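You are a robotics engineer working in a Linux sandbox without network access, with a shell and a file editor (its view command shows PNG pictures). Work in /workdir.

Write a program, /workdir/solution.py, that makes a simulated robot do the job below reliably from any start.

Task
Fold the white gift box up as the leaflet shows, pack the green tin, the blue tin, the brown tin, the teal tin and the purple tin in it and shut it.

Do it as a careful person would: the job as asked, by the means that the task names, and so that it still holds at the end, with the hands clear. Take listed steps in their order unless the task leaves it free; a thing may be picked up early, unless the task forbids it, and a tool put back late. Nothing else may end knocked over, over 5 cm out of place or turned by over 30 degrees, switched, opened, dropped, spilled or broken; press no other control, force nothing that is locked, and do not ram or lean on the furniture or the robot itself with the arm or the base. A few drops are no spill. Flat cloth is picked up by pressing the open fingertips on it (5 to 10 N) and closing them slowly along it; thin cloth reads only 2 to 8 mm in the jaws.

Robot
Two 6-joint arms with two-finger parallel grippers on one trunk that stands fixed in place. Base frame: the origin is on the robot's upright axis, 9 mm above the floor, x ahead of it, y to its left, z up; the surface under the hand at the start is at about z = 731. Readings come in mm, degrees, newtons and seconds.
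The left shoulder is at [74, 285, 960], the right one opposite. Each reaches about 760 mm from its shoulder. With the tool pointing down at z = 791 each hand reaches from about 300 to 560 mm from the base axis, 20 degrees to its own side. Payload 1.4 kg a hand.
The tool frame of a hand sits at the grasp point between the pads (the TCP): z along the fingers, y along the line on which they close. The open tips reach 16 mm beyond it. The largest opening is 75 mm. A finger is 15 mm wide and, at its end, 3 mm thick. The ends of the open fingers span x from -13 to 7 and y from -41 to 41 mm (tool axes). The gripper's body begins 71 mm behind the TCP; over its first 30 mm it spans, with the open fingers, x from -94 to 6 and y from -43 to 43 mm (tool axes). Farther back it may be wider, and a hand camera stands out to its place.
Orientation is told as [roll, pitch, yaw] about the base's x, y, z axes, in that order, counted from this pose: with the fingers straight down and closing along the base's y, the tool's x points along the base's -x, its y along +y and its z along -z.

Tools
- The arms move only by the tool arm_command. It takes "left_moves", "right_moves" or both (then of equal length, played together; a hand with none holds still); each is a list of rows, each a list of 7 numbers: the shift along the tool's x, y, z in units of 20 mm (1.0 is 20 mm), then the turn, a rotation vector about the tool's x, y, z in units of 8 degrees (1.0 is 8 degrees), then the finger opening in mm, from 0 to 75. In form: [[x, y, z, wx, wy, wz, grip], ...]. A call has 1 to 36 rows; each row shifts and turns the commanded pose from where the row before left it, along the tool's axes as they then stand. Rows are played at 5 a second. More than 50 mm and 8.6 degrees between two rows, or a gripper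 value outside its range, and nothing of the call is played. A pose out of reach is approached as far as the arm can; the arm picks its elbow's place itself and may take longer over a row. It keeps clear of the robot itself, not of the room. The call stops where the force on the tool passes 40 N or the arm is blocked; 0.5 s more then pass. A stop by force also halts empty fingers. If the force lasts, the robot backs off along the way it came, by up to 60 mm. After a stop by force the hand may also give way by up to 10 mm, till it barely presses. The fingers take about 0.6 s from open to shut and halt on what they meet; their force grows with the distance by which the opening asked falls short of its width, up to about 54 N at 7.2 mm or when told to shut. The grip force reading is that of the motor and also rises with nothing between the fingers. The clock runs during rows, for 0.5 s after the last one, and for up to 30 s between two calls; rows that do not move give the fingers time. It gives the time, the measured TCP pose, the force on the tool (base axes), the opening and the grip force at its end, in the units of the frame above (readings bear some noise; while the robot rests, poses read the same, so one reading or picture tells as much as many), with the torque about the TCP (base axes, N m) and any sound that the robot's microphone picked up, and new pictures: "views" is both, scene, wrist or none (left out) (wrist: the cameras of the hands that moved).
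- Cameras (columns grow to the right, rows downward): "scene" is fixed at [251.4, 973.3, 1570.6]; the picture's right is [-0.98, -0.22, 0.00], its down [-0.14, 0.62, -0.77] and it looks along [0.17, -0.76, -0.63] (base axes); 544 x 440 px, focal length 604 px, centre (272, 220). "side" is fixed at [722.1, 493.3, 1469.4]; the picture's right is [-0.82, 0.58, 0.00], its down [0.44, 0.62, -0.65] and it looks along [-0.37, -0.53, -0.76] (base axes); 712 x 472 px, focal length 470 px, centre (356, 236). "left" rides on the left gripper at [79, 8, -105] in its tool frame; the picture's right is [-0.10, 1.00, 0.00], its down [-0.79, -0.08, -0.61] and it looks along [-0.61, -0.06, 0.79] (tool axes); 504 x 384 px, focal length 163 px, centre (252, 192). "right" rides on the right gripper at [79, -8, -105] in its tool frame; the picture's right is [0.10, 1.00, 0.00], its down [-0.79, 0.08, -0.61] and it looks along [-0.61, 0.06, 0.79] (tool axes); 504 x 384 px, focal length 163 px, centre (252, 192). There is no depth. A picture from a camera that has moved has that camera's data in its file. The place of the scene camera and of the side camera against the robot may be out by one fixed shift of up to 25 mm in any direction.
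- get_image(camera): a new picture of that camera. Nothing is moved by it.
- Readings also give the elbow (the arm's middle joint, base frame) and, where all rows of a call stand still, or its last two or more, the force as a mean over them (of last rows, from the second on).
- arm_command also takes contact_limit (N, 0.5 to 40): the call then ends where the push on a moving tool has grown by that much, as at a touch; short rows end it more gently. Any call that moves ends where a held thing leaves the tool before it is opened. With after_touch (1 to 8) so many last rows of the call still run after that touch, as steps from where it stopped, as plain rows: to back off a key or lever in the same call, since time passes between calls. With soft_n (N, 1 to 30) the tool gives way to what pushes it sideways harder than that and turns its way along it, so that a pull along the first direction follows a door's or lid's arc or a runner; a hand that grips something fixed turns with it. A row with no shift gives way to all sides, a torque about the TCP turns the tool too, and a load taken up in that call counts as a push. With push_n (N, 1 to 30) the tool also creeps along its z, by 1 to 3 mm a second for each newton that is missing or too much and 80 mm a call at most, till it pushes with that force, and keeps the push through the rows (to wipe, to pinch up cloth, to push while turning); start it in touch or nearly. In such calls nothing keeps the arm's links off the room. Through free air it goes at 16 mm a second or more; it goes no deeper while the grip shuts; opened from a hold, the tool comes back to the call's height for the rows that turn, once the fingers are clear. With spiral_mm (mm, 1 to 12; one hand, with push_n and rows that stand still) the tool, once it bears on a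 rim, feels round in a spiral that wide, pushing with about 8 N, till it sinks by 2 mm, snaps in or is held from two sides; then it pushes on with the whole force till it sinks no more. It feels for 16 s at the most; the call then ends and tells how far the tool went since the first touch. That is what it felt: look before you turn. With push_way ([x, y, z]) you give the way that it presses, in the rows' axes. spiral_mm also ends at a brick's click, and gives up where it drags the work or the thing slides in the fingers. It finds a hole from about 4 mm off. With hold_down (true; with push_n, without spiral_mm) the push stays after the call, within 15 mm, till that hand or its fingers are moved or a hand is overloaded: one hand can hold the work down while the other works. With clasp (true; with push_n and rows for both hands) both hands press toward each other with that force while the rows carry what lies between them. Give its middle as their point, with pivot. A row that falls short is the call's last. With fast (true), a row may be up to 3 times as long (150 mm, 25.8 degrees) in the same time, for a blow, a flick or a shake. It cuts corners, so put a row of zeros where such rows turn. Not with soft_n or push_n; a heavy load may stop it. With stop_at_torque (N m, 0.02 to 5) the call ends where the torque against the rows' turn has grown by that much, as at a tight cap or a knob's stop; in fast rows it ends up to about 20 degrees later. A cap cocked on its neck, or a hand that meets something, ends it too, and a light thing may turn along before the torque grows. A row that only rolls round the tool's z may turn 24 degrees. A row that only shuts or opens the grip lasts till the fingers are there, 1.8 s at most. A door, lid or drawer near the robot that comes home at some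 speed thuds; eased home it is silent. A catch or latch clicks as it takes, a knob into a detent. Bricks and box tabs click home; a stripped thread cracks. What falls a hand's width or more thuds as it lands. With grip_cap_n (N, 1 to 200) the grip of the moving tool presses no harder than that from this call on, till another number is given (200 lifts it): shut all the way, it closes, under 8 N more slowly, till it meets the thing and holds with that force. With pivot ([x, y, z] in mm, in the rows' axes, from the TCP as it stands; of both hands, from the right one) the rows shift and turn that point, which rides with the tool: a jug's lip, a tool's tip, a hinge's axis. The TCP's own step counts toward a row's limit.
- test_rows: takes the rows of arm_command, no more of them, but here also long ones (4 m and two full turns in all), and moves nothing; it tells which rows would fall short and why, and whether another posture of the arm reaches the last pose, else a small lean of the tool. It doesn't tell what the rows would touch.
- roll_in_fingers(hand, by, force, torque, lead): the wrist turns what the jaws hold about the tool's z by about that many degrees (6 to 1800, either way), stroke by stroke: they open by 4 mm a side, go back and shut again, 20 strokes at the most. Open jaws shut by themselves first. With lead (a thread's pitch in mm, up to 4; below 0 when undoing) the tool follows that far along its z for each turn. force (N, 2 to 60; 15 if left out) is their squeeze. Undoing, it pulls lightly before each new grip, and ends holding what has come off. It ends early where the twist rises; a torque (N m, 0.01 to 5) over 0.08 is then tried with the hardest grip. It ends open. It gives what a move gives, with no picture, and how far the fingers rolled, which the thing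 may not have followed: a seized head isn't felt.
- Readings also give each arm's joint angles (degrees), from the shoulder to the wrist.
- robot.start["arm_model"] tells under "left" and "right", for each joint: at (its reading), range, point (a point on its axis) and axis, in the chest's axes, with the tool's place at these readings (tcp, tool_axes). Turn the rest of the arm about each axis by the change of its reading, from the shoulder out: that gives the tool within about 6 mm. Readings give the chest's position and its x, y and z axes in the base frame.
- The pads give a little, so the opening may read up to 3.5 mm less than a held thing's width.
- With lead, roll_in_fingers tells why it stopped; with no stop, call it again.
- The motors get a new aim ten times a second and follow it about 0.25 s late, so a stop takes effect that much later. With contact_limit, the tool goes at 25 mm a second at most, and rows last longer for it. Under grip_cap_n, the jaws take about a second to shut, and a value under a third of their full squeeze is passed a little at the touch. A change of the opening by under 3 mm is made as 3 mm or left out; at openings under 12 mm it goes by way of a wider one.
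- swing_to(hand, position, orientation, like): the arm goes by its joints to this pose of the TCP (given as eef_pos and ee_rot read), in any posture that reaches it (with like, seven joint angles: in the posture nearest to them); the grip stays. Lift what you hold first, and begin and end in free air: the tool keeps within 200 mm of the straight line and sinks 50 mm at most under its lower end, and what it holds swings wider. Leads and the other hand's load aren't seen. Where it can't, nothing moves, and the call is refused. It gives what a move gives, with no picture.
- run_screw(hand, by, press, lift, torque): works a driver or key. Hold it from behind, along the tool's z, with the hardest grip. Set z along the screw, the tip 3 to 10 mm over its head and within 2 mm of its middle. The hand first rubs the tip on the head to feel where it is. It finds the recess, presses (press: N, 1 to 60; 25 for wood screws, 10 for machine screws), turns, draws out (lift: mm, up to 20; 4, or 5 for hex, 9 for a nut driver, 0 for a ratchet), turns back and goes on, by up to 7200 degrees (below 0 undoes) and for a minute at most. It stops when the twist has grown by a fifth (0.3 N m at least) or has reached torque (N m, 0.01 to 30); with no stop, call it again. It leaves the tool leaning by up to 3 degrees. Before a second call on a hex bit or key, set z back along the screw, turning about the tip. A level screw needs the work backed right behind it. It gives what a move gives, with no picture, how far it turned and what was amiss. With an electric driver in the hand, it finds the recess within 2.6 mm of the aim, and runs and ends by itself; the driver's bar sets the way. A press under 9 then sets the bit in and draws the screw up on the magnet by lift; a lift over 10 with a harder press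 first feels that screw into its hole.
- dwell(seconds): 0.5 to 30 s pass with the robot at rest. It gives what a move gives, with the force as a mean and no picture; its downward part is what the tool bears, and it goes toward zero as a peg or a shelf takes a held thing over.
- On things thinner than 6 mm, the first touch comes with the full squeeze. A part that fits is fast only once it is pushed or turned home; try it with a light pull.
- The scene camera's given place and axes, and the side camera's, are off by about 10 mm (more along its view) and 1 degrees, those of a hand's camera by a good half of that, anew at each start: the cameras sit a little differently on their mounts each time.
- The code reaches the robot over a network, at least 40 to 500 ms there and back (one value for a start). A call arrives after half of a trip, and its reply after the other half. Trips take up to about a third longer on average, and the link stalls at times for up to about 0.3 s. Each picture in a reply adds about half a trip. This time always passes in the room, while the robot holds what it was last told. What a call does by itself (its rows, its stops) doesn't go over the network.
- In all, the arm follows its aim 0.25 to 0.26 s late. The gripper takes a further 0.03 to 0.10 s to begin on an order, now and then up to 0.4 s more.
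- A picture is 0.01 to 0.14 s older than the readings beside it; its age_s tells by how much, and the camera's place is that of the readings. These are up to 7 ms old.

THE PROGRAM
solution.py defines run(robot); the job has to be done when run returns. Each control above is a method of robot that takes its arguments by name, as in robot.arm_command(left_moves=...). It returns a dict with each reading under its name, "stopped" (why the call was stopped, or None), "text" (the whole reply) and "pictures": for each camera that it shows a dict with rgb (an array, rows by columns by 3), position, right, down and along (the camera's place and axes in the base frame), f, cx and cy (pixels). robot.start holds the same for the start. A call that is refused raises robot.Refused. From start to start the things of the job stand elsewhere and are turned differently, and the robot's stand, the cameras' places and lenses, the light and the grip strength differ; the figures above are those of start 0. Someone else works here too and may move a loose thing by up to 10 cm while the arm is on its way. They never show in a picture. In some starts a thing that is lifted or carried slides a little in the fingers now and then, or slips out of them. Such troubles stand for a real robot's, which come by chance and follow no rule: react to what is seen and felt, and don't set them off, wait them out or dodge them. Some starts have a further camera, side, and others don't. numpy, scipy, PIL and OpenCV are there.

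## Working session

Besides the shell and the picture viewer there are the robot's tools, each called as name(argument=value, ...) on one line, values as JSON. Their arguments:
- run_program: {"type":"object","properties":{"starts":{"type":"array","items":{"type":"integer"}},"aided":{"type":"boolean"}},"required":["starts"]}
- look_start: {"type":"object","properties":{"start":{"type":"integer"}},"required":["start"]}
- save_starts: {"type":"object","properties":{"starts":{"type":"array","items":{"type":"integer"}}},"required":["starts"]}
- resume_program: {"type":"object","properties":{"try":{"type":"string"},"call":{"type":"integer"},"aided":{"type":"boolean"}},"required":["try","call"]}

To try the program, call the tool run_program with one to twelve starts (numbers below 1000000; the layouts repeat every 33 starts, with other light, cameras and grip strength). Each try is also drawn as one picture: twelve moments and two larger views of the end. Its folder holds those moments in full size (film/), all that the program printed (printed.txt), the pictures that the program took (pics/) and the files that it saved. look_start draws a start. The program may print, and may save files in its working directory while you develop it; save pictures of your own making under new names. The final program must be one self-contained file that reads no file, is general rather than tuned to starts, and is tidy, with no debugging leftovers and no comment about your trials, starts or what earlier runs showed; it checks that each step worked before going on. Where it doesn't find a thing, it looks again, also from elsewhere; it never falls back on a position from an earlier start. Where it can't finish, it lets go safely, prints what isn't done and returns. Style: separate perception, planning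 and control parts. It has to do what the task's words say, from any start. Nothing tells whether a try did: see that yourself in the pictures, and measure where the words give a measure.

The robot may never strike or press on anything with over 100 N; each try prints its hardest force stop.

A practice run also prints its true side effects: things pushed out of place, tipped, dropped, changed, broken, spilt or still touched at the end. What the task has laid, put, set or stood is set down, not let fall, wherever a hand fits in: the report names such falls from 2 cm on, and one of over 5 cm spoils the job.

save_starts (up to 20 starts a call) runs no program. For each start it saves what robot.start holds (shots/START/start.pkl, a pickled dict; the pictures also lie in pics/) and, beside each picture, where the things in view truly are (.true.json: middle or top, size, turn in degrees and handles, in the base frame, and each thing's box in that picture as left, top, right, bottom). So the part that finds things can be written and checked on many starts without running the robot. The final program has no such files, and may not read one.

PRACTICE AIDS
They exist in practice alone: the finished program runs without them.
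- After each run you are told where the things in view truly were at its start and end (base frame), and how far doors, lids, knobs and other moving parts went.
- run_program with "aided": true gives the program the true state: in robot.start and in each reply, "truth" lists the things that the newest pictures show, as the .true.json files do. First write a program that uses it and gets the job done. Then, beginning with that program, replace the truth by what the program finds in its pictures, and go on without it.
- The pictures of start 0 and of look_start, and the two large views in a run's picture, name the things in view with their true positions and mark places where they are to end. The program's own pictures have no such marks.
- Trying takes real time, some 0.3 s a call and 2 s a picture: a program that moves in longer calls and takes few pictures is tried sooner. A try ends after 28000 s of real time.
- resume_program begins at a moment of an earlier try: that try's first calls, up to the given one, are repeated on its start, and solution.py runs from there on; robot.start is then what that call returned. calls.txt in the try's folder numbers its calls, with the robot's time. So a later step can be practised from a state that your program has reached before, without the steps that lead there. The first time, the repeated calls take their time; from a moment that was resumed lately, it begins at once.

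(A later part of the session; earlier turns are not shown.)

```bash
cd /workdir && cat src/e_plan.py src/f_ctl.py
```

```text
# ---------------------------------------------------------------------------
# Planning
# ---------------------------------------------------------------------------

class Trouble(Exception):
    """A step can't be carried out."""


class Aim:
    """Where a tool truly is to be, its opening, and the force (N) and torque (N m) that its fingertips exert."""

    def __init__(self, tool, gap, force=(0, 0, 0), torque=(0, 0, 0), shut=False):
        self.tool, self.gap, self.force, self.torque, self.shut = tool, gap, vec(*force), vec(*torque), shut

    def toward(self, other, share):
        return Aim(blend(self.tool, other.tool, share), self.gap + share * (other.gap - self.gap),
                   self.force + share * (other.force - self.force), self.torque + share * (other.torque - self.torque),
                   other.shut)

    def placed(self, frame):
        return Aim(frame @ self.tool, self.gap, frame[:3, :3] @ self.force, frame[:3, :3] @ self.torque, self.shut)


class Mark:
    """One moment of a stroke, in box axes: a spot of the hand lies on a point, the hand is swung
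    from the attitude that the planner picks for the stroke, and some creases have new angles."""

    SHUT_TIPS = np.array([(x, side * y, z) for side in (1, -1)
                          for x, y, z in ((5.7, 2, FINGER_END), (-8, 2, FINGER_END), (6.5, 4.5, 0), (-20, 4.5, 0))])

    def __init__(self, point, spot, gap, force=(0, 0, 0), swing=None, angles=None, torque=(0, 0, 0), shut=False,
                 against=None):
        self.point, self.spot, self.gap, self.force, self.torque = vec(*point), vec(*spot), gap, force, torque
        self.swing = np.eye(3) if swing is None else swing
        self.angles, self.shut, self.against = angles or {}, shut, against

    def tools(self, attitudes):
        tools = np.zeros(attitudes.shape[:-2] + (4, 4))
        tools[..., :3, :3] = self.swing @ attitudes
        tools[..., :3, 3] = self.point - tools[..., :3, :3] @ self.spot
        tools[..., 3, 3] = 1
        if self.against is not None:
            bulge = (self.against @ tools[..., :3, :3] @ (self.SHUT_TIPS - self.spot).T).max(-1)
            tools[..., :3, 3] -= bulge[..., None] * self.against
        return tools

    def aim(self, attitude):
        return Aim(self.tools(attitude), self.gap, self.force, self.torque, self.shut)


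class Option:
    """One way to make a stroke: its marks, the attitudes to choose from (with what each costs),
    and the panels that the fingers may come close to."""

    def __init__(self, hand, marks, attitudes, touching, cost=0.0, **details):
        self.hand, self.marks, self.touching, self.details = hand, marks, touching, details
        self.attitudes, self.costs = attitudes[0], attitudes[1] + cost


def attitudes(facings, pitches, rolls, cost=lambda facing, pitch, roll: 0.0):
    grid = [(facing, pitch, roll) for facing in facings for pitch in pitches for roll in rolls]
    turns = Rotation.from_euler("ZXY", [(facing, roll, -pitch) for facing, pitch, roll in grid], degrees=True)
    return turns.as_matrix() @ np.diag([-1.0, 1, -1]), np.array([cost(*angles) for angles in grid])


def block_distance(points, low, high):
    return np.linalg.norm(np.maximum(0, np.maximum(low - points, points - high)), axis=-1)


def sphere_gaps(centres, radii, others):
    """Least gap between each set of spheres and the other spheres (x, y, z, radius)."""
    if not len(others):
        return np.full(centres.shape[:-2], 1e3)
    squares = (centres ** 2).sum(-1)[..., None] - 2 * centres @ others[:, :3].T + (others[:, :3] ** 2).sum(1)
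    return (np.sqrt(np.maximum(squares, 0)) - radii[:, None] - others[:, 3]).min((-1, -2))


class Planner:
    """Picks hand attitudes and ways that stay in reach and clear of the robot, the room and the box."""

    TRUNK = [(vec(-160, -450, 800), vec(160, 450, 850)), (vec(-80, -25, 0), vec(-15, 25, 1500)),
             (vec(10, 250, 850), vec(110, 350, 1000)), (vec(10, -350, 850), vec(110, -250, 1000))]
    ARMS_APART = 12
    TRAVEL_ROOM = {"reach": 0, "box": 26, "bench": 26, "trunk": 6, "things": 22, "screen": 16, "other arm": 10}

    def __init__(self, estimator, clutter, screen):
        self.estimator, self.clutter, self.screen = estimator, clutter, screen
        self.arms, self.box, self.angles = estimator.arms, estimator.box(), estimator.angles()

    def commands(self, hand, tools, mark=None):
        """The poses that have to be commanded, which are what the robot checks against itself."""
        arm, joints = self.arms[hand], self.estimator.readings_for(hand, tools)
        if mark:
            joints = joints + arm.give(joints, self.box[:3, :3] @ mark.force, self.box[:3, :3] @ mark.torque)
        return arm.chain(joints)[0]

    def spheres(self, hand, commands, tools):
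        """The room that an arm takes up, where it is commanded to be and where it is."""
        (commanded, actual), radii = self.arms[hand].hull(np.array([commands, tools]), OPEN)
        centres = np.concatenate([commanded, actual], -2)
        return np.concatenate([centres, np.r_[radii, radii - 8][:, None] + 0 * centres[..., :1]], -1)

    def clearances(self, hand, tools, gap, mark=None, touching=(), others=()):
        """How far (mm) tool poses stay from each kind of hindrance."""
        arm, commands = self.arms[hand], self.commands(hand, tools, mark)
        centres, radii = arm.hull(tools, gap)
        depth = arm.hand_hull(gap)[:, 2]
        count, bulky = len(depth), depth < (-35 if touching else 50)
        frames, to_box = panel_frames({**self.angles, **(mark.angles if mark else {})}), np.full(len(tools), 1e3)
        for name, panel in PANELS.items():
            local = apply(inverse(self.box @ frames[name]), centres)
            gaps = block_distance(local, panel.outline.min(0), panel.outline.max(0)) - np.minimum(radii, 42) - CARD / 2
            if name in touching:
                gaps[:, np.flatnonzero(~bulky)] = 1e3
            to_box = np.minimum(to_box, gaps.min(1))
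        checked = arm.hull(commands, OPEN)[0]
        own = np.linalg.norm(checked[:, :count, None] - checked[:, None, -4:], axis=-1) - radii[:count, None] - radii[-4:]
        trunk = [(block_distance(checked, *block) - radii)[:, :count + 3].min(1) for block in self.TRUNK]
        return {"reach": arm.solve(np.array([tools, commands]))[1].min(0) - 2, "box": to_box,
                "bench": (centres[..., 2] - radii)[:, np.flatnonzero(bulky)].min(1) - self.box[2, 3] - 2,
                "trunk": np.min(trunk + [own.min((1, 2))], 0) - 12,
                "things": sphere_gaps(centres[:, :count], radii[:count], self.clutter) - 2,
                "screen": (self.screen(centres) - np.minimum(radii, 42)).min(1) - 5,
                "other arm": sphere_gaps(checked, radii, others) - self.ARMS_APART}

    @staticmethod
    def strain(clearances):
        """A cost that grows as clearances shrink, and steeply where they are used up."""
        scales = {"reach": 6, "box": 4, "bench": 4, "trunk": 10, "things": 6, "screen": 10, "other arm": 14}
        return sum(np.exp(-np.maximum(gap, 0) / scales[kind]) + np.maximum(-gap, 0) for kind, gap in clearances.items())

    def rank(self, options, others=None, keep=40):
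        """The best choices of option and attitude, cheapest first."""
        choices = []
        for option in options:
            hand, costs = option.hand, option.costs.astype(float)
            tools = np.array([self.box @ mark.tools(option.attitudes) for mark in option.marks])
            alive = np.flatnonzero(self.arms[hand].solve(tools)[1].min(0) > 2)
            least = {}
            for mark, at_mark in zip(option.marks, tools):
                if len(alive):
                    here = self.clearances(hand, at_mark[alive], mark.gap, mark, option.touching,
                                           (others or {}).get(hand, ()))
                    fair = np.min(list(here.values()), 0) > -6
                    least = {kind: np.minimum(gap, least.get(kind, gap))[fair] for kind, gap in here.items()}
                    alive = alive[fair]
            if len(alive):
                total = costs[alive] + self.strain(least)
                choices += [SimpleNamespace(hand=hand, attitude=option.attitudes[alive[k]], cost=total[k],
                                            marks=option.marks, tools=tools[:, alive[k]],
                                            least={kind: gap[k] for kind, gap in least.items()}, **option.details)
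                            for k in np.argsort(total)[:keep]]
        return sorted(choices, key=lambda choice: choice.cost)

    def best(self, options, others=None):
        choices = self.rank(options, others, keep=1)
        if not choices:
            raise Trouble("no hand can get there")
        return choices[0]

    def best_pair(self, options, helpers, mismatch=lambda choice, helper: 0.0):
        """The cheapest pair of a stroke and a helping pose of the other hand that keep clear of each other."""
        choices, helping, best = self.rank(options, keep=6), self.rank(helpers), (np.inf, None, None)
        for hand, other in (HANDS, HANDS[::-1]):
            mates = [helper for helper in helping if helper.hand == other][:400]
            if not mates:
                continue
            tools = np.array([mate.tools[-1] for mate in mates])
            hulls = self.spheres(other, self.commands(other, tools, mates[0].marks[-1]), tools)
            for choice in [choice for choice in choices if choice.hand == hand][:40]:
                total = choice.cost + np.array([mate.cost + mismatch(choice, mate) for mate in mates])
                alive, gaps = np.arange(len(mates)), np.full(len(mates), 1e3)
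                for tool, mark in zip(choice.tools[::-1], choice.marks[::-1]):
                    alive = alive[(total + self.strain({"other arm": gaps}))[alive] < best[0] - 0.03]
                    spheres = np.column_stack(self.arms[hand].hull(self.commands(hand, tool, mark), OPEN))
                    gaps[alive] = np.minimum(gaps[alive], sphere_gaps(hulls[alive, :, :3], hulls[0, :, 3], spheres)
                                             - self.ARMS_APART)
                total += self.strain({"other arm": gaps})
                if len(alive) and total[alive].min() < best[0]:
                    index = alive[total[alive].argmin()]
                    choice.least["other arm"], choice.total = gaps[index], total[index]  # DEV
                    best = (total[index], choice, mates[index])
        if best[0] > 14:
            raise Trouble("the two hands can't get there together")
        return best[1:]

    def way(self, hand, start, goal, gap, others):
        """Tool poses along a clear way between two poses, straight in joint space between a few corners."""
        arm, random = self.arms[hand], np.random.default_rng(0)
        first, last = arm.solve(start)[0], arm.solve(goal)[0]

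        def rate(corners):
            corners = [first, *corners, last]
            joints = np.vstack([np.linspace(a, b, int(np.abs((b - a) * (1, 1, 1, 0.6, 0.5, 0.3)).max() / 1.5) + 2)[1:]
                                for a, b in zip(corners, corners[1:])])
            tools = arm.chain(joints)[0]
            gone = np.cumsum(np.linalg.norm(np.diff(np.vstack([first, joints]), axis=0), axis=1))
            share = np.minimum(1, np.minimum(gone, gone[-1] - gone) / 14)
            gaps = self.clearances(hand, tools, gap, others=others)
            nearer_end = (gone > gone[-1] / 2).astype(int)
            short = sum(np.maximum(0, room - (1 - share) * np.maximum(0, room + 2 - ends[kind][nearer_end]) - gaps[kind])
                        for kind, room in self.TRAVEL_ROOM.items())
            return short.max() + 0.1 * short.mean() + gone[-1] / 60, short.max(), corners[1:-1], tools

        def raised(tool, height):
            return np.clip(arm.solve(pose(None, (0, 0, height)) @ tool)[0], *inside)

        ends = self.clearances(hand, np.array([start, goal]), gap, others=others)
        inside = arm.limits[:, 0] + 6, arm.limits[:, 1] - 6
        best = rate([])
        if best[1] > 1:
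            top = max(start[2, 3], goal[2, 3])
            best = min([best] + [rate([raised(start, level - start[2, 3]), raised(goal, level - goal[2, 3])])
                                 for level in top + vec(0, 30, 70, 130)], key=lambda rated: rated[0])
        for attempt in range(400):
            if best[1] < 2 + attempt / 50:
                return best[3]
            corners = best[2] or [first + (last - first) * share for share in (0.3, 0.7)]
            size = random.choice([3, 8, 20]) * vec(1, 1, 1, 1.3, 1.3, 2)
            shared = random.normal(size=6) * size
            best = min(best, rate([np.clip(corner + shared * random.integers(2) + 0.5 * random.normal(size=6) * size,
                                           *inside) for corner in corners]), key=lambda rated: rated[0])
        raise Trouble(f"the {hand} hand has no clear way")

# ---------------------------------------------------------------------------
# Control
# ---------------------------------------------------------------------------

class Rig:
    """Turns aims into rows, making up for the arms' errors, friction and softness."""

    def __init__(self, robot):
        self.robot, self.reply = robot, robot.start
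        self.arms = {name: ArmModel(name, robot.start) for name in HANDS}
        self.estimator = Estimator(self.arms)
        self.commanded = {name: tool_reading(self.reply, name) for name in HANDS}
        self.lag = {name: np.zeros(6) for name in HANDS}
        self.trim = {name: np.zeros(6) for name in HANDS}
        self.aim = {name: Aim(self.tool(name), self.gap(name)) for name in HANDS}
        self.wanted = {name: self.joints(name) for name in HANDS}

    def load(self, name):
        """Torques (N m) that bear on the joints, from how far they trail their commands."""
        read, commanded = self.arms[name].solve(np.array([tool_reading(self.reply, name), self.commanded[name]]))[0]
        return ArmModel.STIFFNESS * (read - commanded)

    def joints(self, name):
        return self.arms[name].solve(tool_reading(self.reply, name))[0] + ArmModel.FLEX * self.load(name)

    def tool(self, name):
        return self.estimator.tool(name, self.joints(name))

    def gap(self, name):
        return self.reply[name + "_finger_gap"]

    def force(self, name):
        """The force on the fingertips that best explains the load on the joints."""
        arm, weights = self.arms[name], 1 / (ArmModel.FRICTION * ArmModel.STIFFNESS)
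        rates = arm.levers(self.joints(name))[0]
        return np.linalg.lstsq(rates * weights[:, None], self.load(name) * weights, rcond=None)[0]

    def view(self, camera):
        pictures = self.reply.get("pictures") or {}
        if camera not in pictures:
            pictures = self.robot.get_image(camera=camera)["pictures"]
        return View(camera, pictures[camera], {name: self.joints(name) for name in HANDS},
                    {name: self.gap(name) for name in HANDS})

    def _command_for(self, name, aim):
        arm, joints = self.arms[name], self.estimator.readings_for(name, aim.tool)
        travel = joints - self.wanted[name]
        self.wanted[name] = joints
        self.lag[name] = np.clip(self.lag[name] + travel / 0.3, -1, 1)
        self.trim[name] *= np.exp(-np.abs(travel).max() / 10)
        return arm.chain(joints + arm.FRICTION * self.lag[name] + self.trim[name]
                         + arm.give(joints, aim.force, aim.torque))[0]

    def _rows(self, aims):
        """Rows for each hand that lead to its next aim."""
        goals = {name: self._command_for(name, aim) for name, aim in aims.items()}
        count = max(steps_between(self.commanded[name], goal, 48, 8.4) for name, goal in goals.items())
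        rows = [{} for _ in range(count)]
        for name, goal in goals.items():
            first = self.commanded[name]
            for k, row in enumerate(rows, 1):
                here, there = self.commanded[name], blend(first, goal, k / count)
                row[name] = [*(apply(inverse(here), there[:3, 3]) / 20).tolist(),
                             *(rotation_between(here, there) / 8).tolist(), 
                             0.0 if aims[name].shut else float(np.clip(aims[name].gap, 0, OPEN))]
                self.commanded[name] = there
        return rows

    def play(self, paths, stride=30.0, sweep=7.5, **options):
        """Lead each hand through its aims, at most `stride` mm and `sweep` degrees a row."""
        rows = []
        for leg in range(max(map(len, paths.values()))):
            ends = {name: path[min(leg, len(path) - 1)] for name, path in paths.items()}
            count = max(max(steps_between(self.aim[name].tool, end.tool, stride, sweep),
                            int(np.ceil(abs(end.gap - self.aim[name].gap) / max(stride, 4)))) for name, end in ends.items())
            for k in range(1, count + 1):
                rows += self._rows({name: self.aim[name].toward(end, k / count) for name, end in ends.items()})
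            self.aim.update(ends)
        for first in range(0, len(rows), 36):
            before = {name: self.joints(name) for name in paths}
            self.reply = self.robot.arm_command(
                **{name + "_moves": [row[name] for row in rows[first:first + 36]] for name in paths}, **options)
            for name in paths:
                self.estimator.arm_moved(name, np.abs(self.joints(name) - before[name]).max())
            if self.reply["stopped"] or "out of reach" in self.reply["text"]:
                for name in paths:
                    self.commanded[name] = tool_reading(self.reply, name)
                    self.aim[name] = Aim(self.tool(name), self.aim[name].gap)
                raise Trouble(self.reply["stopped"] or "a pose was out of reach")

    def miss(self, name):
        return apply(self.aim[name].tool, (0, 0, FINGER_END)) - apply(self.tool(name), (0, 0, FINGER_END))

    def settle(self, name, tolerance=1.5, tries=3):
        """Take out what friction has left between a free hand and its aim."""
        for _ in range(tries):
            if np.linalg.norm(self.miss(name)) < tolerance:
                return
            self.trim[name] += 0.7 * np.clip(self.wanted[name] - self.joints(name), -2, 2)
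            self.play({name: [self.aim[name]]})
```

```bash
cd /workdir && cat exp/lib1.py
```

```text
import time,pickle
DRY=False;RESUME=None
np.set_printoptions(suppress=True,precision=1,linewidth=200)
TN={'left side':'side-','right side':'side+','left front ear':'front ear-','right front ear':'front ear+','left back ear':'back ear-','right back ear':'back ear+','front wall':'front','wall top':'rim','inner wall':'inner','back wall':'back','lid':'lid','left lid wing':'wing-','right lid wing':'wing+','lid flap':'flap'}
def f1(v): return '['+' '.join(f'{x:.1f}' for x in v)+']'
def f0(v): return '['+' '.join(f'{x:.0f}' for x in v)+']'
class Spy:
    def __init__(s,robot):
        s.r=robot;s.start=robot.start;s.Refused=robot.Refused;s.n=0;s.calls=[];s.ang={};s.tins=[t['centre'] for t in robot.start.get('truth',[]) if t['name']=='tin'];s.take(robot.start)
    def take(s,r):
        if DRY and s.n: return
        for t in r.get('truth',[]):
            if t['name']=='white gift box':
                s.B=pose(turn(EZ,t['yaw']),[*t['centre'][:2],t['foot_top_z'][0]]); s.bt=f0([*t['centre'],t['yaw'],t['tilt']])
            elif 'now' in t and t['name'][15:] in TN: s.ang[TN[t['name'][15:]]]=t['now']
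    def __getattr__(s,k):
        def f(**kw):
            r=getattr(s.r,k)(**kw);s.n+=1;s.take(r);s.calls.append((k,kw,{a:b for a,b in r.items() if a!='pictures'}))
            extra=[l for l in r['text'].split('\n') if not l.startswith(('stops so','left_','right_','time_s','chest','left joints allow','right joints allow','taken'))]
            if extra: print('   !!',s.n,[e.replace('hand out of reach, approached as far as the arm can','')[:90] for e in extra if 'so far' not in e])
            return r
        return f
class Dev:
    def __init__(s,robot):
        s.spy=Spy(robot)
        ck=RESUME and pickle.load(open('/workdir/runs/%s/%s.ck'%RESUME,'rb'))
        if ck: s.spy.start=ck['start'];s.spy.n=ck['n'];s.spy.ang=ck['ang'];s.spy.B=ck['B'];s.spy.bt='';s.spy.tins=ck['tins']
        s.rig=Rig(s.spy);s.E=E=s.rig.estimator;B=s.spy.B
        E.reset(E.blocks['place'],[*B[:3,3],azimuth(B[:3,0])],[2,2,2,1])
        s.side={h:0 for h in HANDS};s.views=[];s.shown={};s.B0=B
        if ck:
            s.B0=ck['B0'];E.state,E.covariance=ck['E'];vars(s.rig).update(ck['rig']);s.rig.aim={h:Aim(**a) for h,a in ck['aim'].items()};s.shown=dict(s.spy.ang)
            if DRY: robot.r=s.rig.reply
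            return
        if DRY: return
        for k,v in s.spy.ang.items():
            if abs(v)>.5: E.expect_angle(k,v,1.)
        for h in HANDS: E.see_fingers(s.rig.view(h));E.see_box(s.rig.view(h))
    def save(s,name):
        pickle.dump(dict(start=dict(s.spy.start),n=s.spy.n,ang=s.spy.ang,B=s.spy.B,B0=s.B0,tins=s.spy.tins,E=(s.E.state,s.E.covariance),aim={h:vars(a) for h,a in s.rig.aim.items()},rig={k:dict(getattr(s.rig,k)) for k in ('commanded','lag','trim','wanted','reply')}),open(name+'.ck','wb'));print('CKPT',name,s.spy.n)
    def fake(s,name,th):
        if DRY: s.spy.ang[name]=th;s.E.expect_angle(name,th,1)
    def go(s,tag='',stride=30,sweep=7.5,look=False,cap=None,**paths):
        B=s.E.box()
        for h,p in paths.items():
            m=min(s.rig.arms[h].solve(B@a.tool)[1] for a in (p if isinstance(p,list) else [p]))
            if m<3: print('   MARGIN',h,round(m))
        try: s.rig.play({h:[a.placed(B) for a in (p if isinstance(p,list) else [p])] for h,p in paths.items()},stride,sweep,**({'grip_cap_n':cap} if cap else {}))
        except Trouble as e:
            if 'held thing' not in str(e) and 'force on' not in str(e): raise
        if look: s.look(*paths)
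        if tag: s.log(tag,list(paths)[:1])
    def planner(s):
        n=s.B0[:3,:3]@unit(vec(1,0,-.5));o=apply(s.B0,(200,0,0))
        return Planner(s.E,np.array([[*c,29] for c in s.spy.tins]).reshape(-1,4),lambda p:(o-p)@n)
    def others(s):
        P=s.planner();return {h:P.spheres(o,s.rig.commanded[o],s.rig.tool(o)) for h,o in (HANDS,HANDS[::-1])}
    def travel(s,h,aim):
        t=s.planner().way(h,s.rig.aim[h].tool,aim.tool,max(aim.gap,s.rig.aim[h].gap),s.others()[h])
        s.rig.play({h:[Aim(x,aim.gap) for x in t[2::3]]+[aim]})
    def park(s,*hands):
        for h in hands or HANDS: s.travel(h,Aim(tool_at((330,330 if h=='left' else -330,s.E.box()[2,3]+190),attitude(0)),75))
    def to(s,c,mark,tag='',top=75):
        a=mark.aim(c.attitude);a=Aim(pose(None,(0,0,max(0,top-mark.point[2])))@a.tool,a.gap)
        s.travel(c.hand,a.placed(s.E.box()));B=s.E.box();s.look(c.hand)
        if np.linalg.norm(apply(B,mark.point)-apply(s.E.box(),mark.point))>8: s.go(look=True,**{c.hand:a})
        s.do(c,[mark],tag,stride=15)
    def wait(s,t): s.rig.reply=s.rig.robot.dwell(seconds=t)
    def do(s,c,marks,tag='',**kw):
        s.side[c.hand]=np.sign(marks[-1].spot[1])
        s.go(tag,**kw,**{c.hand:[m.aim(c.attitude) for m in marks]})
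    def look(s,*hands):
        s.E.expect_shift(*((3,1.5,s.spy.B) if np.linalg.norm((s.E.box()-s.spy.B)[:2,3])>4 or abs(rotation_between(s.E.box(),s.spy.B)[2])>2 else (1.5,.7)))
        for k,v in s.spy.ang.items():
            if abs(v)>.5 or abs(s.E.angles()[k])>.5: s.E.expect_angle(k,v,1.)
        for h in hands if not DRY else []:
            v=s.rig.view(h);st=(s.E.state.copy(),s.E.covariance.copy());q=s.E.see_box(v);s.views.append((s.spy.n,{k:x for k,x in vars(v).items() if k!='grey'},dict(s.spy.ang),st,(s.E.state.copy(),s.E.covariance.copy())))
            if q<.8: print('   quality',h,round(q,2))
    def log(s,tag,hands):
        Bi=inverse(s.E.box());o=f'{s.spy.n} {tag}'
        for h in hands:
            sp=finger_spot(s.side[h],s.rig.gap(h))
            o+=f' | {h[0]} aim{f0(apply(Bi@s.rig.aim[h].tool,sp))} at{f0(apply(Bi@s.rig.tool(h),sp))} F{f0(Bi[:3,:3]@s.rig.force(h))} g{s.rig.gap(h):.1f}/{s.rig.reply[h+"_grip_force"]:.0f}'
        print(o,s.spy.bt,' '.join(f'{k}={v:.0f}' for k,v in s.spy.ang.items() if abs(v-s.shown.get(k,0))>1.5));s.shown.update({k:v for k,v in s.spy.ang.items() if abs(v-s.shown.get(k,0))>1.5})
def A(p,R,gap,side=0,F=(0,0,0),x=0.,z=16.): return Aim(tool_at(p,R,finger_spot(side,gap,x,z)),gap,F)
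def run(robot):
    d=Dev(robot)
    try: exp(d)
    except Exception:
        import traceback; print(' '.join(l.strip() for l in traceback.format_exc().split('\n')[-7:] if '^^' not in l)[-210:])
    pickle.dump((dict(robot.start),d.views),open('views.pkl','wb'))
    pickle.dump((dict(d.spy.start),d.spy.calls),open('calls.pkl','wb'))
    print(' '*3100+'.')
LAY={0:(331,12),1:(359,98),2:(355,39),3:(254,113),4:(376,1),5:(378,47),6:(488,249),7:(283,291),8:(515,-77),9:(447,173),10:(461,123),11:(278,198),12:(357,147),13:(396,85),14:(323,41),15:(464,189),16:(502,-14),17:(397,7),18:(395,252),19:(509,-41),20:(362,14),21:(487,-22),22:(322,139),23:(328,74),24:(386,190),25:(487,22),26:(373,61),27:(392,181),28:(487,117),29:(452,29),30:(332,172),31:(416,241)}
def layout(d): return min(LAY,key=lambda k:np.linalg.norm(d.spy.B[:2,3]-LAY[k]))
def tell(*cs):
    for c in cs:
        e=Rotation.from_matrix(c.marks[-1].swing@c.attitude@np.diag([-1.,1,-1])).as_euler('ZXY',degrees=True)
        print('   plan',c.hand,'fpr',f0([e[0],-e[2],e[1]]),'at',f0(c.marks[-1].point),f'cost {c.cost:.2f}',' '.join(f'{k}={v:.0f}' for k,v in c.least.items() if v<25))
def holds(points,angles,gap=60,hands=HANDS,touch=('floor',)):
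    att=attitudes(range(-120,121,20),(0,15,30),(0,) if gap else (-30,-15,0,15,30),lambda f,p,r:0)
    return [Option(h,[Mark((*p,3),(5,0,FINGER_END),gap,angles=a) for a in angles],att,touch,p=p) for h in hands for p in points]
def hold(d,c,F):
    m=c.marks[-1]
    d.to(c,Mark(m.point+(0,0,20),m.spot,m.gap))
    d.do(c,[Mark(m.point,m.spot,m.gap)]+[Mark(m.point,m.spot,m.gap,(0,0,-F*k)) for k in (.3,.6,1,1)],'hold',stride=5)
def unhold(d,c):
    m=c.marks[-1]
    d.do(c,[Mark(m.point,m.spot,m.gap),Mark(m.point+(0,0,40),m.spot,m.gap)],'free',stride=8,look=True)
def why(P,options,others=None,n=3):
    out=[]
    for o in options:
        tools=np.array([P.box@m.tools(o.attitudes) for m in o.marks])
        G=[P.clearances(o.hand,t,m.gap,m,o.touching,(others or {}).get(o.hand,())) for m,t in zip(o.marks,tools)]
        L={k:np.min([g[k] for g in G],0) for k in G[0]};c=P.strain(L)+o.costs;i=c.argmin()
        out.append(SimpleNamespace(hand=o.hand,attitude=o.attitudes[i],cost=c[i],marks=o.marks,least={f'{k}@{np.argmin([g[k][i] for g in G])}':v[i] for k,v in L.items()}))
    tell(*sorted(out,key=lambda c:c.cost)[:n])
def snap(d,*cams):
    for cam in cams if not DRY else []: d.rig.view(cam)
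```

```bash
cd /workdir && cat exp/lib3.py
```

```text
ALL=list(PANELS)
def pad_options(marks,axis,lean,touch,pitches=(0,15,30,40),hands=HANDS,cost=0,**details):
    """marks(side): stroke with the pad of the finger that is outermost"""
    out=[]
    for way in (1,-1):
        att=attitudes([azimuth(way*axis)],pitches,[-way*lean],lambda f,p,r:(p/80)**2)
        side=np.sign(att[0][0][:,1]@np.cross(EZ,axis))
        out+=[Option(h,marks(side),att,touch,cost,side=side,**details) for h in hands]
    return out
def hold_options(points,angles,touch,gap=60,facings=range(-120,121,20),F=20,cost=lambda p:0):
    att=attitudes(facings,(0,20,35),(0,),lambda f,p,r:(p/80)**2)
    return [Option(h,[Mark((*p,3),(5,0,FINGER_END),gap,(0,0,-F),angles=a) for a in angles],att,touch,cost(p),p=vec(*p,0),F=F) for h in HANDS for p in points]
def hold(d,c):
    m=c.marks[-1]
    d.to(c,Mark(m.point+(0,0,18),m.spot,m.gap))
    d.do(c,[Mark(m.point,m.spot,m.gap)]+[Mark(m.point,m.spot,m.gap,(0,0,-c.F*k)) for k in (.2,.45,.7,1,1)],'hold',stride=5)
def unhold(d,c,look=True):
    m=c.marks[-1];a=d.rig.aim[c.hand].placed(inverse(d.E.box()));T=inverse(d.E.box())@d.rig.tool(c.hand)
    d.go('',stride=15,look=look,**{c.hand:[a.toward(Aim(T,a.gap),k) for k in (.4,.8,1)]+[Aim(pose(None,(0,0,72))@T,a.gap)]})
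def both(d,c,hc,marks,tag,share=.5,**kw):
    d.side[c.hand]=np.sign(marks[-1].spot[1]);a=d.rig.aim[hc.hand].placed(inverse(d.E.box()))
    d.go(tag,**kw,**{c.hand:[m.aim(c.attitude) for m in marks],hc.hand:[Aim(a.tool,a.gap,-share*np.multiply(m.force,(1,1,0))-hc.F*EZ,shut=a.shut) for m in marks]})
def edge_mark(pivot,axis,side,skew,r,th,N=0,T=0,up=0):
    R=turn(axis,th);o=R@np.cross(EZ,axis)
    return Mark(pivot+r*o+up*EZ,finger_spot(side,70,4),70,N*(skew-o)+T*R@EZ)
def lift_marks(F,L,N,top):
    ths=np.r_[1,np.linspace(3,top,int(L*np.radians(top)/22)+2)]
    return ([F(L+7,0,up=9),F(L+7,0,up=4),F(L+7,0),F(L+7,0,0,-4),F(L+3,0,1,-4),F(L,0,N/2,-4),F(L,0,N+1,-4),F(L,0,N+1,-3),F(L,0,N,0)]+[F(L,t,N,200/L*min(1,t/12)) for t in ths],
      [F(L,t,N*.7) for t in ths[:1:-1]]+[F(L+12,3),F(L+12,3,up=45)])
def offline(c,h): return (abs(c.y-h.p[1])/80)**3
def tilt(d,name,N=7,top=45):
    pn=PANELS[name];axis=-pn.axis;L=226.5;s=np.sign(pn.hinge[0]);H=pn.hinge*(1,1,0)
    opts=sum([pad_options(lambda side:[edge_mark(H+y*EY,axis,side,0,*a) for a in ((L+7,0,0,-4),(L,0,N,-4),(L,top/2,N),(L,top,N))],axis,6,ALL,y=y) for y in (-60,-30,0,30,60)],[])
    c,hc=d.planner().best_pair(opts,hold_options([(s*110,y) for y in (-60,-30,0,30,60)],[{}],ALL,gap=20,facings=(-120,-90,-60,-30,30,60,90,120),cost=lambda p:(p[1]/150)**2),offline);tell(c,hc)
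    hold(d,hc)
    F=lambda *a,**k:edge_mark(H+c.y*EY,axis,c.side,(hc.p[1]-c.y)/245*EY,*a,**k)
    d.to(c,F(L+7,0,up=18))
    up,down=lift_marks(F,L,N,top)
    both(d,c,hc,up,'up');d.wait(4);both(d,c,hc,down,'')
    d.park(c.hand);unhold(d,hc);d.park(hc.hand);d.fake(name,14)
def wall_mark(name,y,side,skew,th,F=0,out=0,up=0,down=0,L=43.5):
    pn=PANELS[name];o=np.cross(EZ,pn.axis);R=turn(pn.axis,th);lap=np.interp(th,(30,80),(9,12))
    p=pn.hinge+y*EY+(R@(L*o-1.5*EZ)-lap*EZ if th<90 else R@((L-lap)*o-1.5*EZ));p[2]=max(p[2],0)
    g=np.interp(th,(30,90),(65,25))
    return Mark(p+out*o+up*EZ,finger_spot(side,g,4),g,F*(turn(pn.axis,max(th,75))@EZ+skew)-down*EZ,angles={name:th})
def sweep(d,name,goal,Fn=6.5,more=()):
    pn=PANELS[name];th0=d.spy.ang.get(name,15);s=np.sign(pn.hinge[0]);other='side-' if s>0 else 'side+'
    opts=sum([pad_options(lambda side:[wall_mark(name,y,side,0,th0,out=7,down=3)]+[wall_mark(name,y,side,0,t,Fn) for t in (th0,90,goal)],pn.axis,6,ALL,y=y) for y in (-60,-30,0,30,60)],[])
    flat=d.spy.ang.get(other,0)<30
    c,hc=d.planner().best_pair(opts,hold_options([(-s*(80 if flat else 62),y) for y in (-60,-30,0,30,60)],[{name:90}],['floor',other],gap=20,facings=(-120,-90,-60,60,90,120)),offline);tell(c,hc)
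    hold(d,hc)
    F=lambda *a,**k:wall_mark(name,c.y,c.side,(hc.p[1]-c.y)/200*EY,*a,**k)
    d.to(c,F(th0,out=7,up=25))
    ths=np.linspace(th0,goal,int((goal-th0)/9)+1)[1:]
    both(d,c,hc,[F(th0,out=7,up=u) for u in (12,4,0)]+[F(th0,out=7,down=3),F(th0,1,down=3),F(th0,Fn/2,down=3),F(th0,Fn,down=3)]+[F(t,Fn) for t in ths],'sweep')
    for Fn in more:
        both(d,c,hc,[F(goal,Fn-2),F(goal,Fn),F(goal,Fn)],'more');d.wait(2)
        p=apply(inverse(d.E.box())@d.rig.tool(c.hand),finger_spot(c.side,d.rig.gap(c.hand),4))-pn.hinge;est=np.degrees(np.arctan2(p[2],s*p[0])+1.5/np.hypot(p[0],p[2]));print('   est',round(est),d.spy.ang.get(name))
        if d.spy.ang.get(name,0)>148: break
    d.wait(10)
    both(d,c,hc,[F(t,Fn*max(0,1-k/5)) for k,t in enumerate(np.linspace(goal,goal*.5-5,8))]+[F(goal*.5-5,up=45)],'back',look=True)
    d.fake(name,.6*goal-3);d.park(c.hand);unhold(d,hc,False);d.park(hc.hand)

def ear_mark(d,name,th,F=0,out=0,up=0,r=39):
    pn=PANELS[name];fr=panel_frames({pn.parent:d.E.angles()[pn.parent],name:th})[name];n=fr[:3,2]
    p=apply(fr,pn.hinge+r*np.cross(EZ,pn.axis)-1.5*EZ);p[2]=np.interp(th,(20,70),(10,20))+up
    return Mark(p-out*n,(-1,0,FINGER_END),0,F*n,angles={name:th},against=n)
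def ear_options(d,n,goal,hands=HANDS):
    sx,sy=np.sign(PANELS[n].hinge[:2])
    att=attitudes(sy*np.r_[45:136:15],(0,-15),(0,),lambda f,p,r:(p/80)**2+((abs(f)-90)/100)**2)
    att=(np.concatenate([turn(EY,sx*l)@att[0] for l in (0,15)]),np.r_[att[1]+.3,att[1]])
    return [Option(h,[ear_mark(d,n,t,out=8*(t==0)) for t in (0,70,goal)],att,ALL) for h in hands]
def ears(d,names,goal=130):
    s=np.sign(PANELS[names[0]].hinge[1])
    c,hc=d.planner().best_pair(ear_options(d,names[0],goal),hold_options([(0,-s*y) for y in (115,160)],[{}],['floor','front','back','lid','rim','inner'],gap=60,cost=lambda p:abs(p[1])/600));tell(c,hc)
    hold(d,hc)
    for n in names:
        c=d.planner().best(ear_options(d,n,goal,[c.hand]),d.others());tell(c)
        F=lambda *a,**k:ear_mark(d,n,*a,**k)
        t0=d.spy.ang.get(n,0);d.to(c,F(t0,out=10));both(d,c,hc,[F(t,1) for t in np.linspace(t0,goal,12)],'ear');d.wait(8)
        both(d,c,hc,[F(t) for t in np.linspace(goal,65,6)]+[F(65,up=55)],'back',look=True);d.fake(n,80)
    d.park(c.hand);unhold(d,hc,False);d.park(hc.hand)
def chain_mark(pivot,axis,L,side,th,F=0,out=0,up=0,down=0,name=None):
    o=np.cross(EZ,axis);p=pivot+turn(axis,th)@(L*o-1.5*EZ)-np.interp(th,(20,80),(14,55))*EZ;p[2]=max(p[2],0)
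    return Mark(p+out*o+up*EZ,finger_spot(side,70,4),70,F*turn(axis,max(th,75))@EZ-down*EZ,angles={name:th})
def front(d,N=6):
    pn=PANELS['front'];H=pn.hinge*(1,1,0);L=90.5
    opts=pad_options(lambda side:[edge_mark(H,pn.axis,side,0,*a) for a in ((L+7,0,0,-4),(L,0,N,-4))]+[chain_mark(H,pn.axis,L,side,90,3,name='front')],pn.axis,6,ALL,pitches=(0,15))
    c,hc=d.planner().best_pair(opts,hold_options([(0,y) for y in (30,45,60)],[{}],['floor','back','lid'],gap=40,F=25));tell(c,hc)
    hold(d,hc)
    F=lambda *a,**k:edge_mark(H,pn.axis,c.side,0,*a,**k)
    d.to(c,F(L+7,0,up=18));up,down=lift_marks(F,L,N,45)
    both(d,c,hc,up,'up');d.wait(4);d.log('held',[c.hand]);both(d,c,hc,down[:-1]+[F(L+15,3,up=70)],'down',look=True);d.fake('front',15)
    return c,hc
HX=-45
def roll_mark(side,u,z,lean,gap=0,F=(0,0),shut=False,**angles):
    return Mark((HX,u-96.5,z),finger_spot(side,gap,-1),gap,(0,*F),turn(EX,lean),angles,shut=shut)
def hem_marks(side,th0,lean=25,r=34):
    M=lambda *a,**k:roll_mark(side,*a,**k);sin,cos=lambda a:np.sin(np.radians(a)),lambda a:np.cos(np.radians(a))
    out=[M(-90*cos(th0)-14,max(1,90*sin(th0)-18),lean)]+[M(-80*cos(t)-4,max(1,90*sin(t)-16),lean,0,(2.5,0),front=t) for t in np.linspace(th0,90,5)]
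    for al in range(10,91,10):
        u=r*sin(al)-4*cos(al)
        out+=[M(u,45+r*cos(al)+1.5*sin(al),lean,u+22,(4.5*cos(al),-5.5*sin(al)),front=90,rim=al)]
    down=[M(np.interp(z,(30,46),(30,r)),z,np.interp(z,(18,38),(0,lean)),np.interp(z,(32,46),(36,r+22)),(np.interp(z,(34,46),(2,0)),-np.interp(z,(10,35),(3,7))),front=90,rim=90,inner=np.degrees(np.arctan2(46.5-z,r-6.8))) for z in np.arange(43,9,-3)]
    shut=[M(g-1.5,10,0,g,(1,-2),front=90,rim=90,inner=90) for g in (28,23,18,14,10)]
    return out,down,shut+[M(8.5,10,0,10,(1,-2),True,front=90,rim=90,inner=90)]*3
def hem(d,hc,hand):
    opts=[];e=apply(panel_frames(d.spy.ang)['inner'],(0,-187,1.5));th0=np.degrees(np.arctan2(e[2]-1.5,-96.5-e[1]));assert th0>6
    for f in (0,180):
        side=1 if f==0 else -1;a,b,c=hem_marks(side,th0)
        opts+=[Option(hand,[a[0],a[5],a[-1],b[-1],c[-1]],attitudes([f],(20,),(0,),lambda f,p,r:(p/80)**2),ALL,side=side)]
    c=d.planner().best(opts,d.others());tell(c)
    a,b,s=hem_marks(c.side,th0)
    d.to(c,a[0],top=110);both(d,c,hc,a[1:6],'wall',stride=10);both(d,c,hc,a[6:12],'60');both(d,c,hc,a[12:],'90');both(d,c,hc,b,'down');both(d,c,hc,s[:5],'shut');both(d,c,hc,s[4:5],'shut')
    for n in ('front','rim','inner'): d.fake(n,90)
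    unhold(d,hc)
    att=attitudes((-120,-105,-90,-75,-60,60,75,90),(-15,0,10,20,30),(-15,0,15),lambda f,p,r:(p/40)**2+(r/40)**2+((abs(f)-90)/60)**2)
    P=lambda x,z,F=0:Mark((x,-92,z),(-1,0,FINGER_END),0,(0,0,-F))
    pc=d.planner().best([Option(hc.hand,[P(x,60),P(x,46,25)],att,ALL,x=x) for x in (40,55,70)],d.others());tell(pc)
    d.to(pc,P(pc.x,60),top=90);d.do(pc,[P(pc.x,50)],'touch',stride=4)
    for F in (6,12,18,24,30): d.do(pc,[P(pc.x,48,F-3),P(pc.x,48,F)],'press',stride=4)
    d.wait(8)
    d.do(pc,[P(pc.x,48,F) for F in (20,10,0)]+[P(pc.x,100)],'free',look=True)
    d.do(c,[roll_mark(c.side,3.4+g/2,z,0,g) for g,z in ((14,10),(30,10),(30,75))],'off',look=True)
def lid_point(g,s=195,off=4):
    a=dict(back=min(g,90),lid=max(0,g-90));return apply(panel_frames(a)['lid'],(0,139.5+s,1.5-off)),a
def push_mark(g,F=0,out=0,up=0):
    p,a=lid_point(g,np.interp(g,(10,70),(212,195)));p[2]=max(1,p[2]-np.interp(g,(10,70),(15,0)))+up
    return Mark(p+out*EY,(-1,0,FINGER_END),0,F*turn(EX,g)@EZ,angles=a)
def back(d,N=3.5,goal=135):
    pn=PANELS['back'];H=pn.hinge*(1,1,0);L=261.5
    opts=pad_options(lambda side:[edge_mark(H,pn.axis,side,0,*a) for a in ((L+7,0,0,-4),(L,0,N,-4),(L,42,N))],pn.axis,6,ALL)
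    att=attitudes(range(-30,91,15),(0,15,30),(15,28),lambda f,p,r:(p/80)**2)
    ok=np.abs(att[0][:,1,2]-.47)<.06
    hopts=[Option('right',[Mark((0,-55,3),(-1,0,FINGER_END),0,(0,0,-22),angles=lid_point(goal)[1])],(att[0][ok],att[1][ok]),['floor','inner','rim','front'],F=22)]
    c,hc=d.planner().best_pair(opts,hopts);tell(c,hc)
    hold(d,hc)
    F=lambda *a,**k:edge_mark(H,pn.axis,c.side,0,*a,**k)
    d.to(c,F(L+7,0,up=18));up,down=lift_marks(F,L,N,42)
    both(d,c,hc,up,'up');d.wait(4);both(d,c,hc,down[:-1]+[F(L+15,3,up=90)],'down',look=True);d.fake('back',11)
    g0=d.spy.ang['back']+.83*d.spy.ang['lid'];assert g0>4
    c=d.planner().best([Option(c.hand,[push_mark(g) for g in (g0,45,90,120,goal)],attitudes((-15,0,15),(0,15,30,45),(-25,),lambda f,p,r:(p/80)**2+(f/40)**2),ALL)],d.others());tell(c)
    d.to(c,push_mark(g0,out=20),top=110);both(d,c,hc,[push_mark(g,.8) for g in np.linspace(g0,goal,26)],'raise');d.wait(10)
    both(d,c,hc,[push_mark(g) for g in np.linspace(goal,70,12)]+[push_mark(70,out=20,up=50)],'back',look=True);d.fake('back',53);d.fake('lid',30)
    d.park(c.hand);unhold(d,hc);d.park(hc.hand)
def twist_mark(d,name,side,phi,dg=0,gap=3,r=19,out=0,shut=False,M=0,lag=0):
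    pn=PANELS[name];a={name:phi,**{k:d.E.angles()[k]+dg/2 for k in ('back','lid')}};fr=panel_frames(a)[name];o=np.cross(EZ,pn.axis)
    return Mark(apply(fr,pn.hinge+r*o+1.5*EZ+(40*EY if name!='flap' else -20*EX)),finger_spot(side,gap,-1,FINGER_END+out),gap,swing=fr[:3,:3],angles={**a,name:phi-lag},shut=shut,torque=M*fr[:3,:3]@pn.axis)
def twist_attitudes(name,side):
    pn=PANELS[name];o=np.cross(EZ,pn.axis);ks=np.arange(50,131,10)
    zs=[-(np.cos(np.radians(k))*pn.axis+np.sin(np.radians(k))*o) for k in ks]
    return np.array([np.column_stack([np.cross(side*EZ,z),side*EZ,z]) for z in zs]),((ks-90)/50)**2
def twist_options(d,name,goal,p0):
    F=lambda *a,**k:twist_mark(d,name,*a,**k)
    return [Option(h,[F(s,p0,0,55,4,40,lag=p0),F(s,p0,0,55,4,lag=p0)]+[F(s,p,g) for p,g in zip(np.linspace(p0,goal,4),np.linspace(0,dg,4))],twist_attitudes(name,s),ALL,abs(dg)/60,dg=dg,side=s) for h in HANDS for s in (1,-1) for dg in (-40,-20,0,20)]
def floor_holds(F=15): return hold_options([(x,y) for x in (-45,0,45) for y in (-50,0,50)],[{}],['floor'],gap=50,F=F)
def twist_panel(d,name,goal=115,p0=58):
    c,hc=d.planner().best_pair(twist_options(d,name,goal,p0),floor_holds());tell(c,hc)
    F=lambda *a,**k:twist_mark(d,name,c.side,*a,**k)
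    hold(d,hc)
    d.to(c,F(p0,0,55,4,45));d.do(c,[F(p0,0,55,0)],'in',stride=12)
    cl=[F(p0,0,3+35*np.sin(np.radians(l)),35*np.cos(np.radians(l))-17) for l in np.linspace(p0,0,7)]+[F(p0,shut=True)]
    ms=[F(p,g,shut=True,M=.16) for p,g in zip(np.linspace(p0,goal,12),np.linspace(0,c.dg,12))];ps=np.linspace(goal,.6*goal,6)
    rel=[F(p,g,shut=True) for p,g in zip(ps,np.linspace(c.dg,0,6))]+[F(ps[-1],0,20),F(ps[-1],0,20,out=55)]
    d.do(c,cl,'shut',stride=12);d.do(c,ms,'twist');d.wait(10);d.do(c,rel,'off',look=True);d.fake(name,.6*goal)
    d.park(c.hand);unhold(d,hc);d.park(hc.hand)
```

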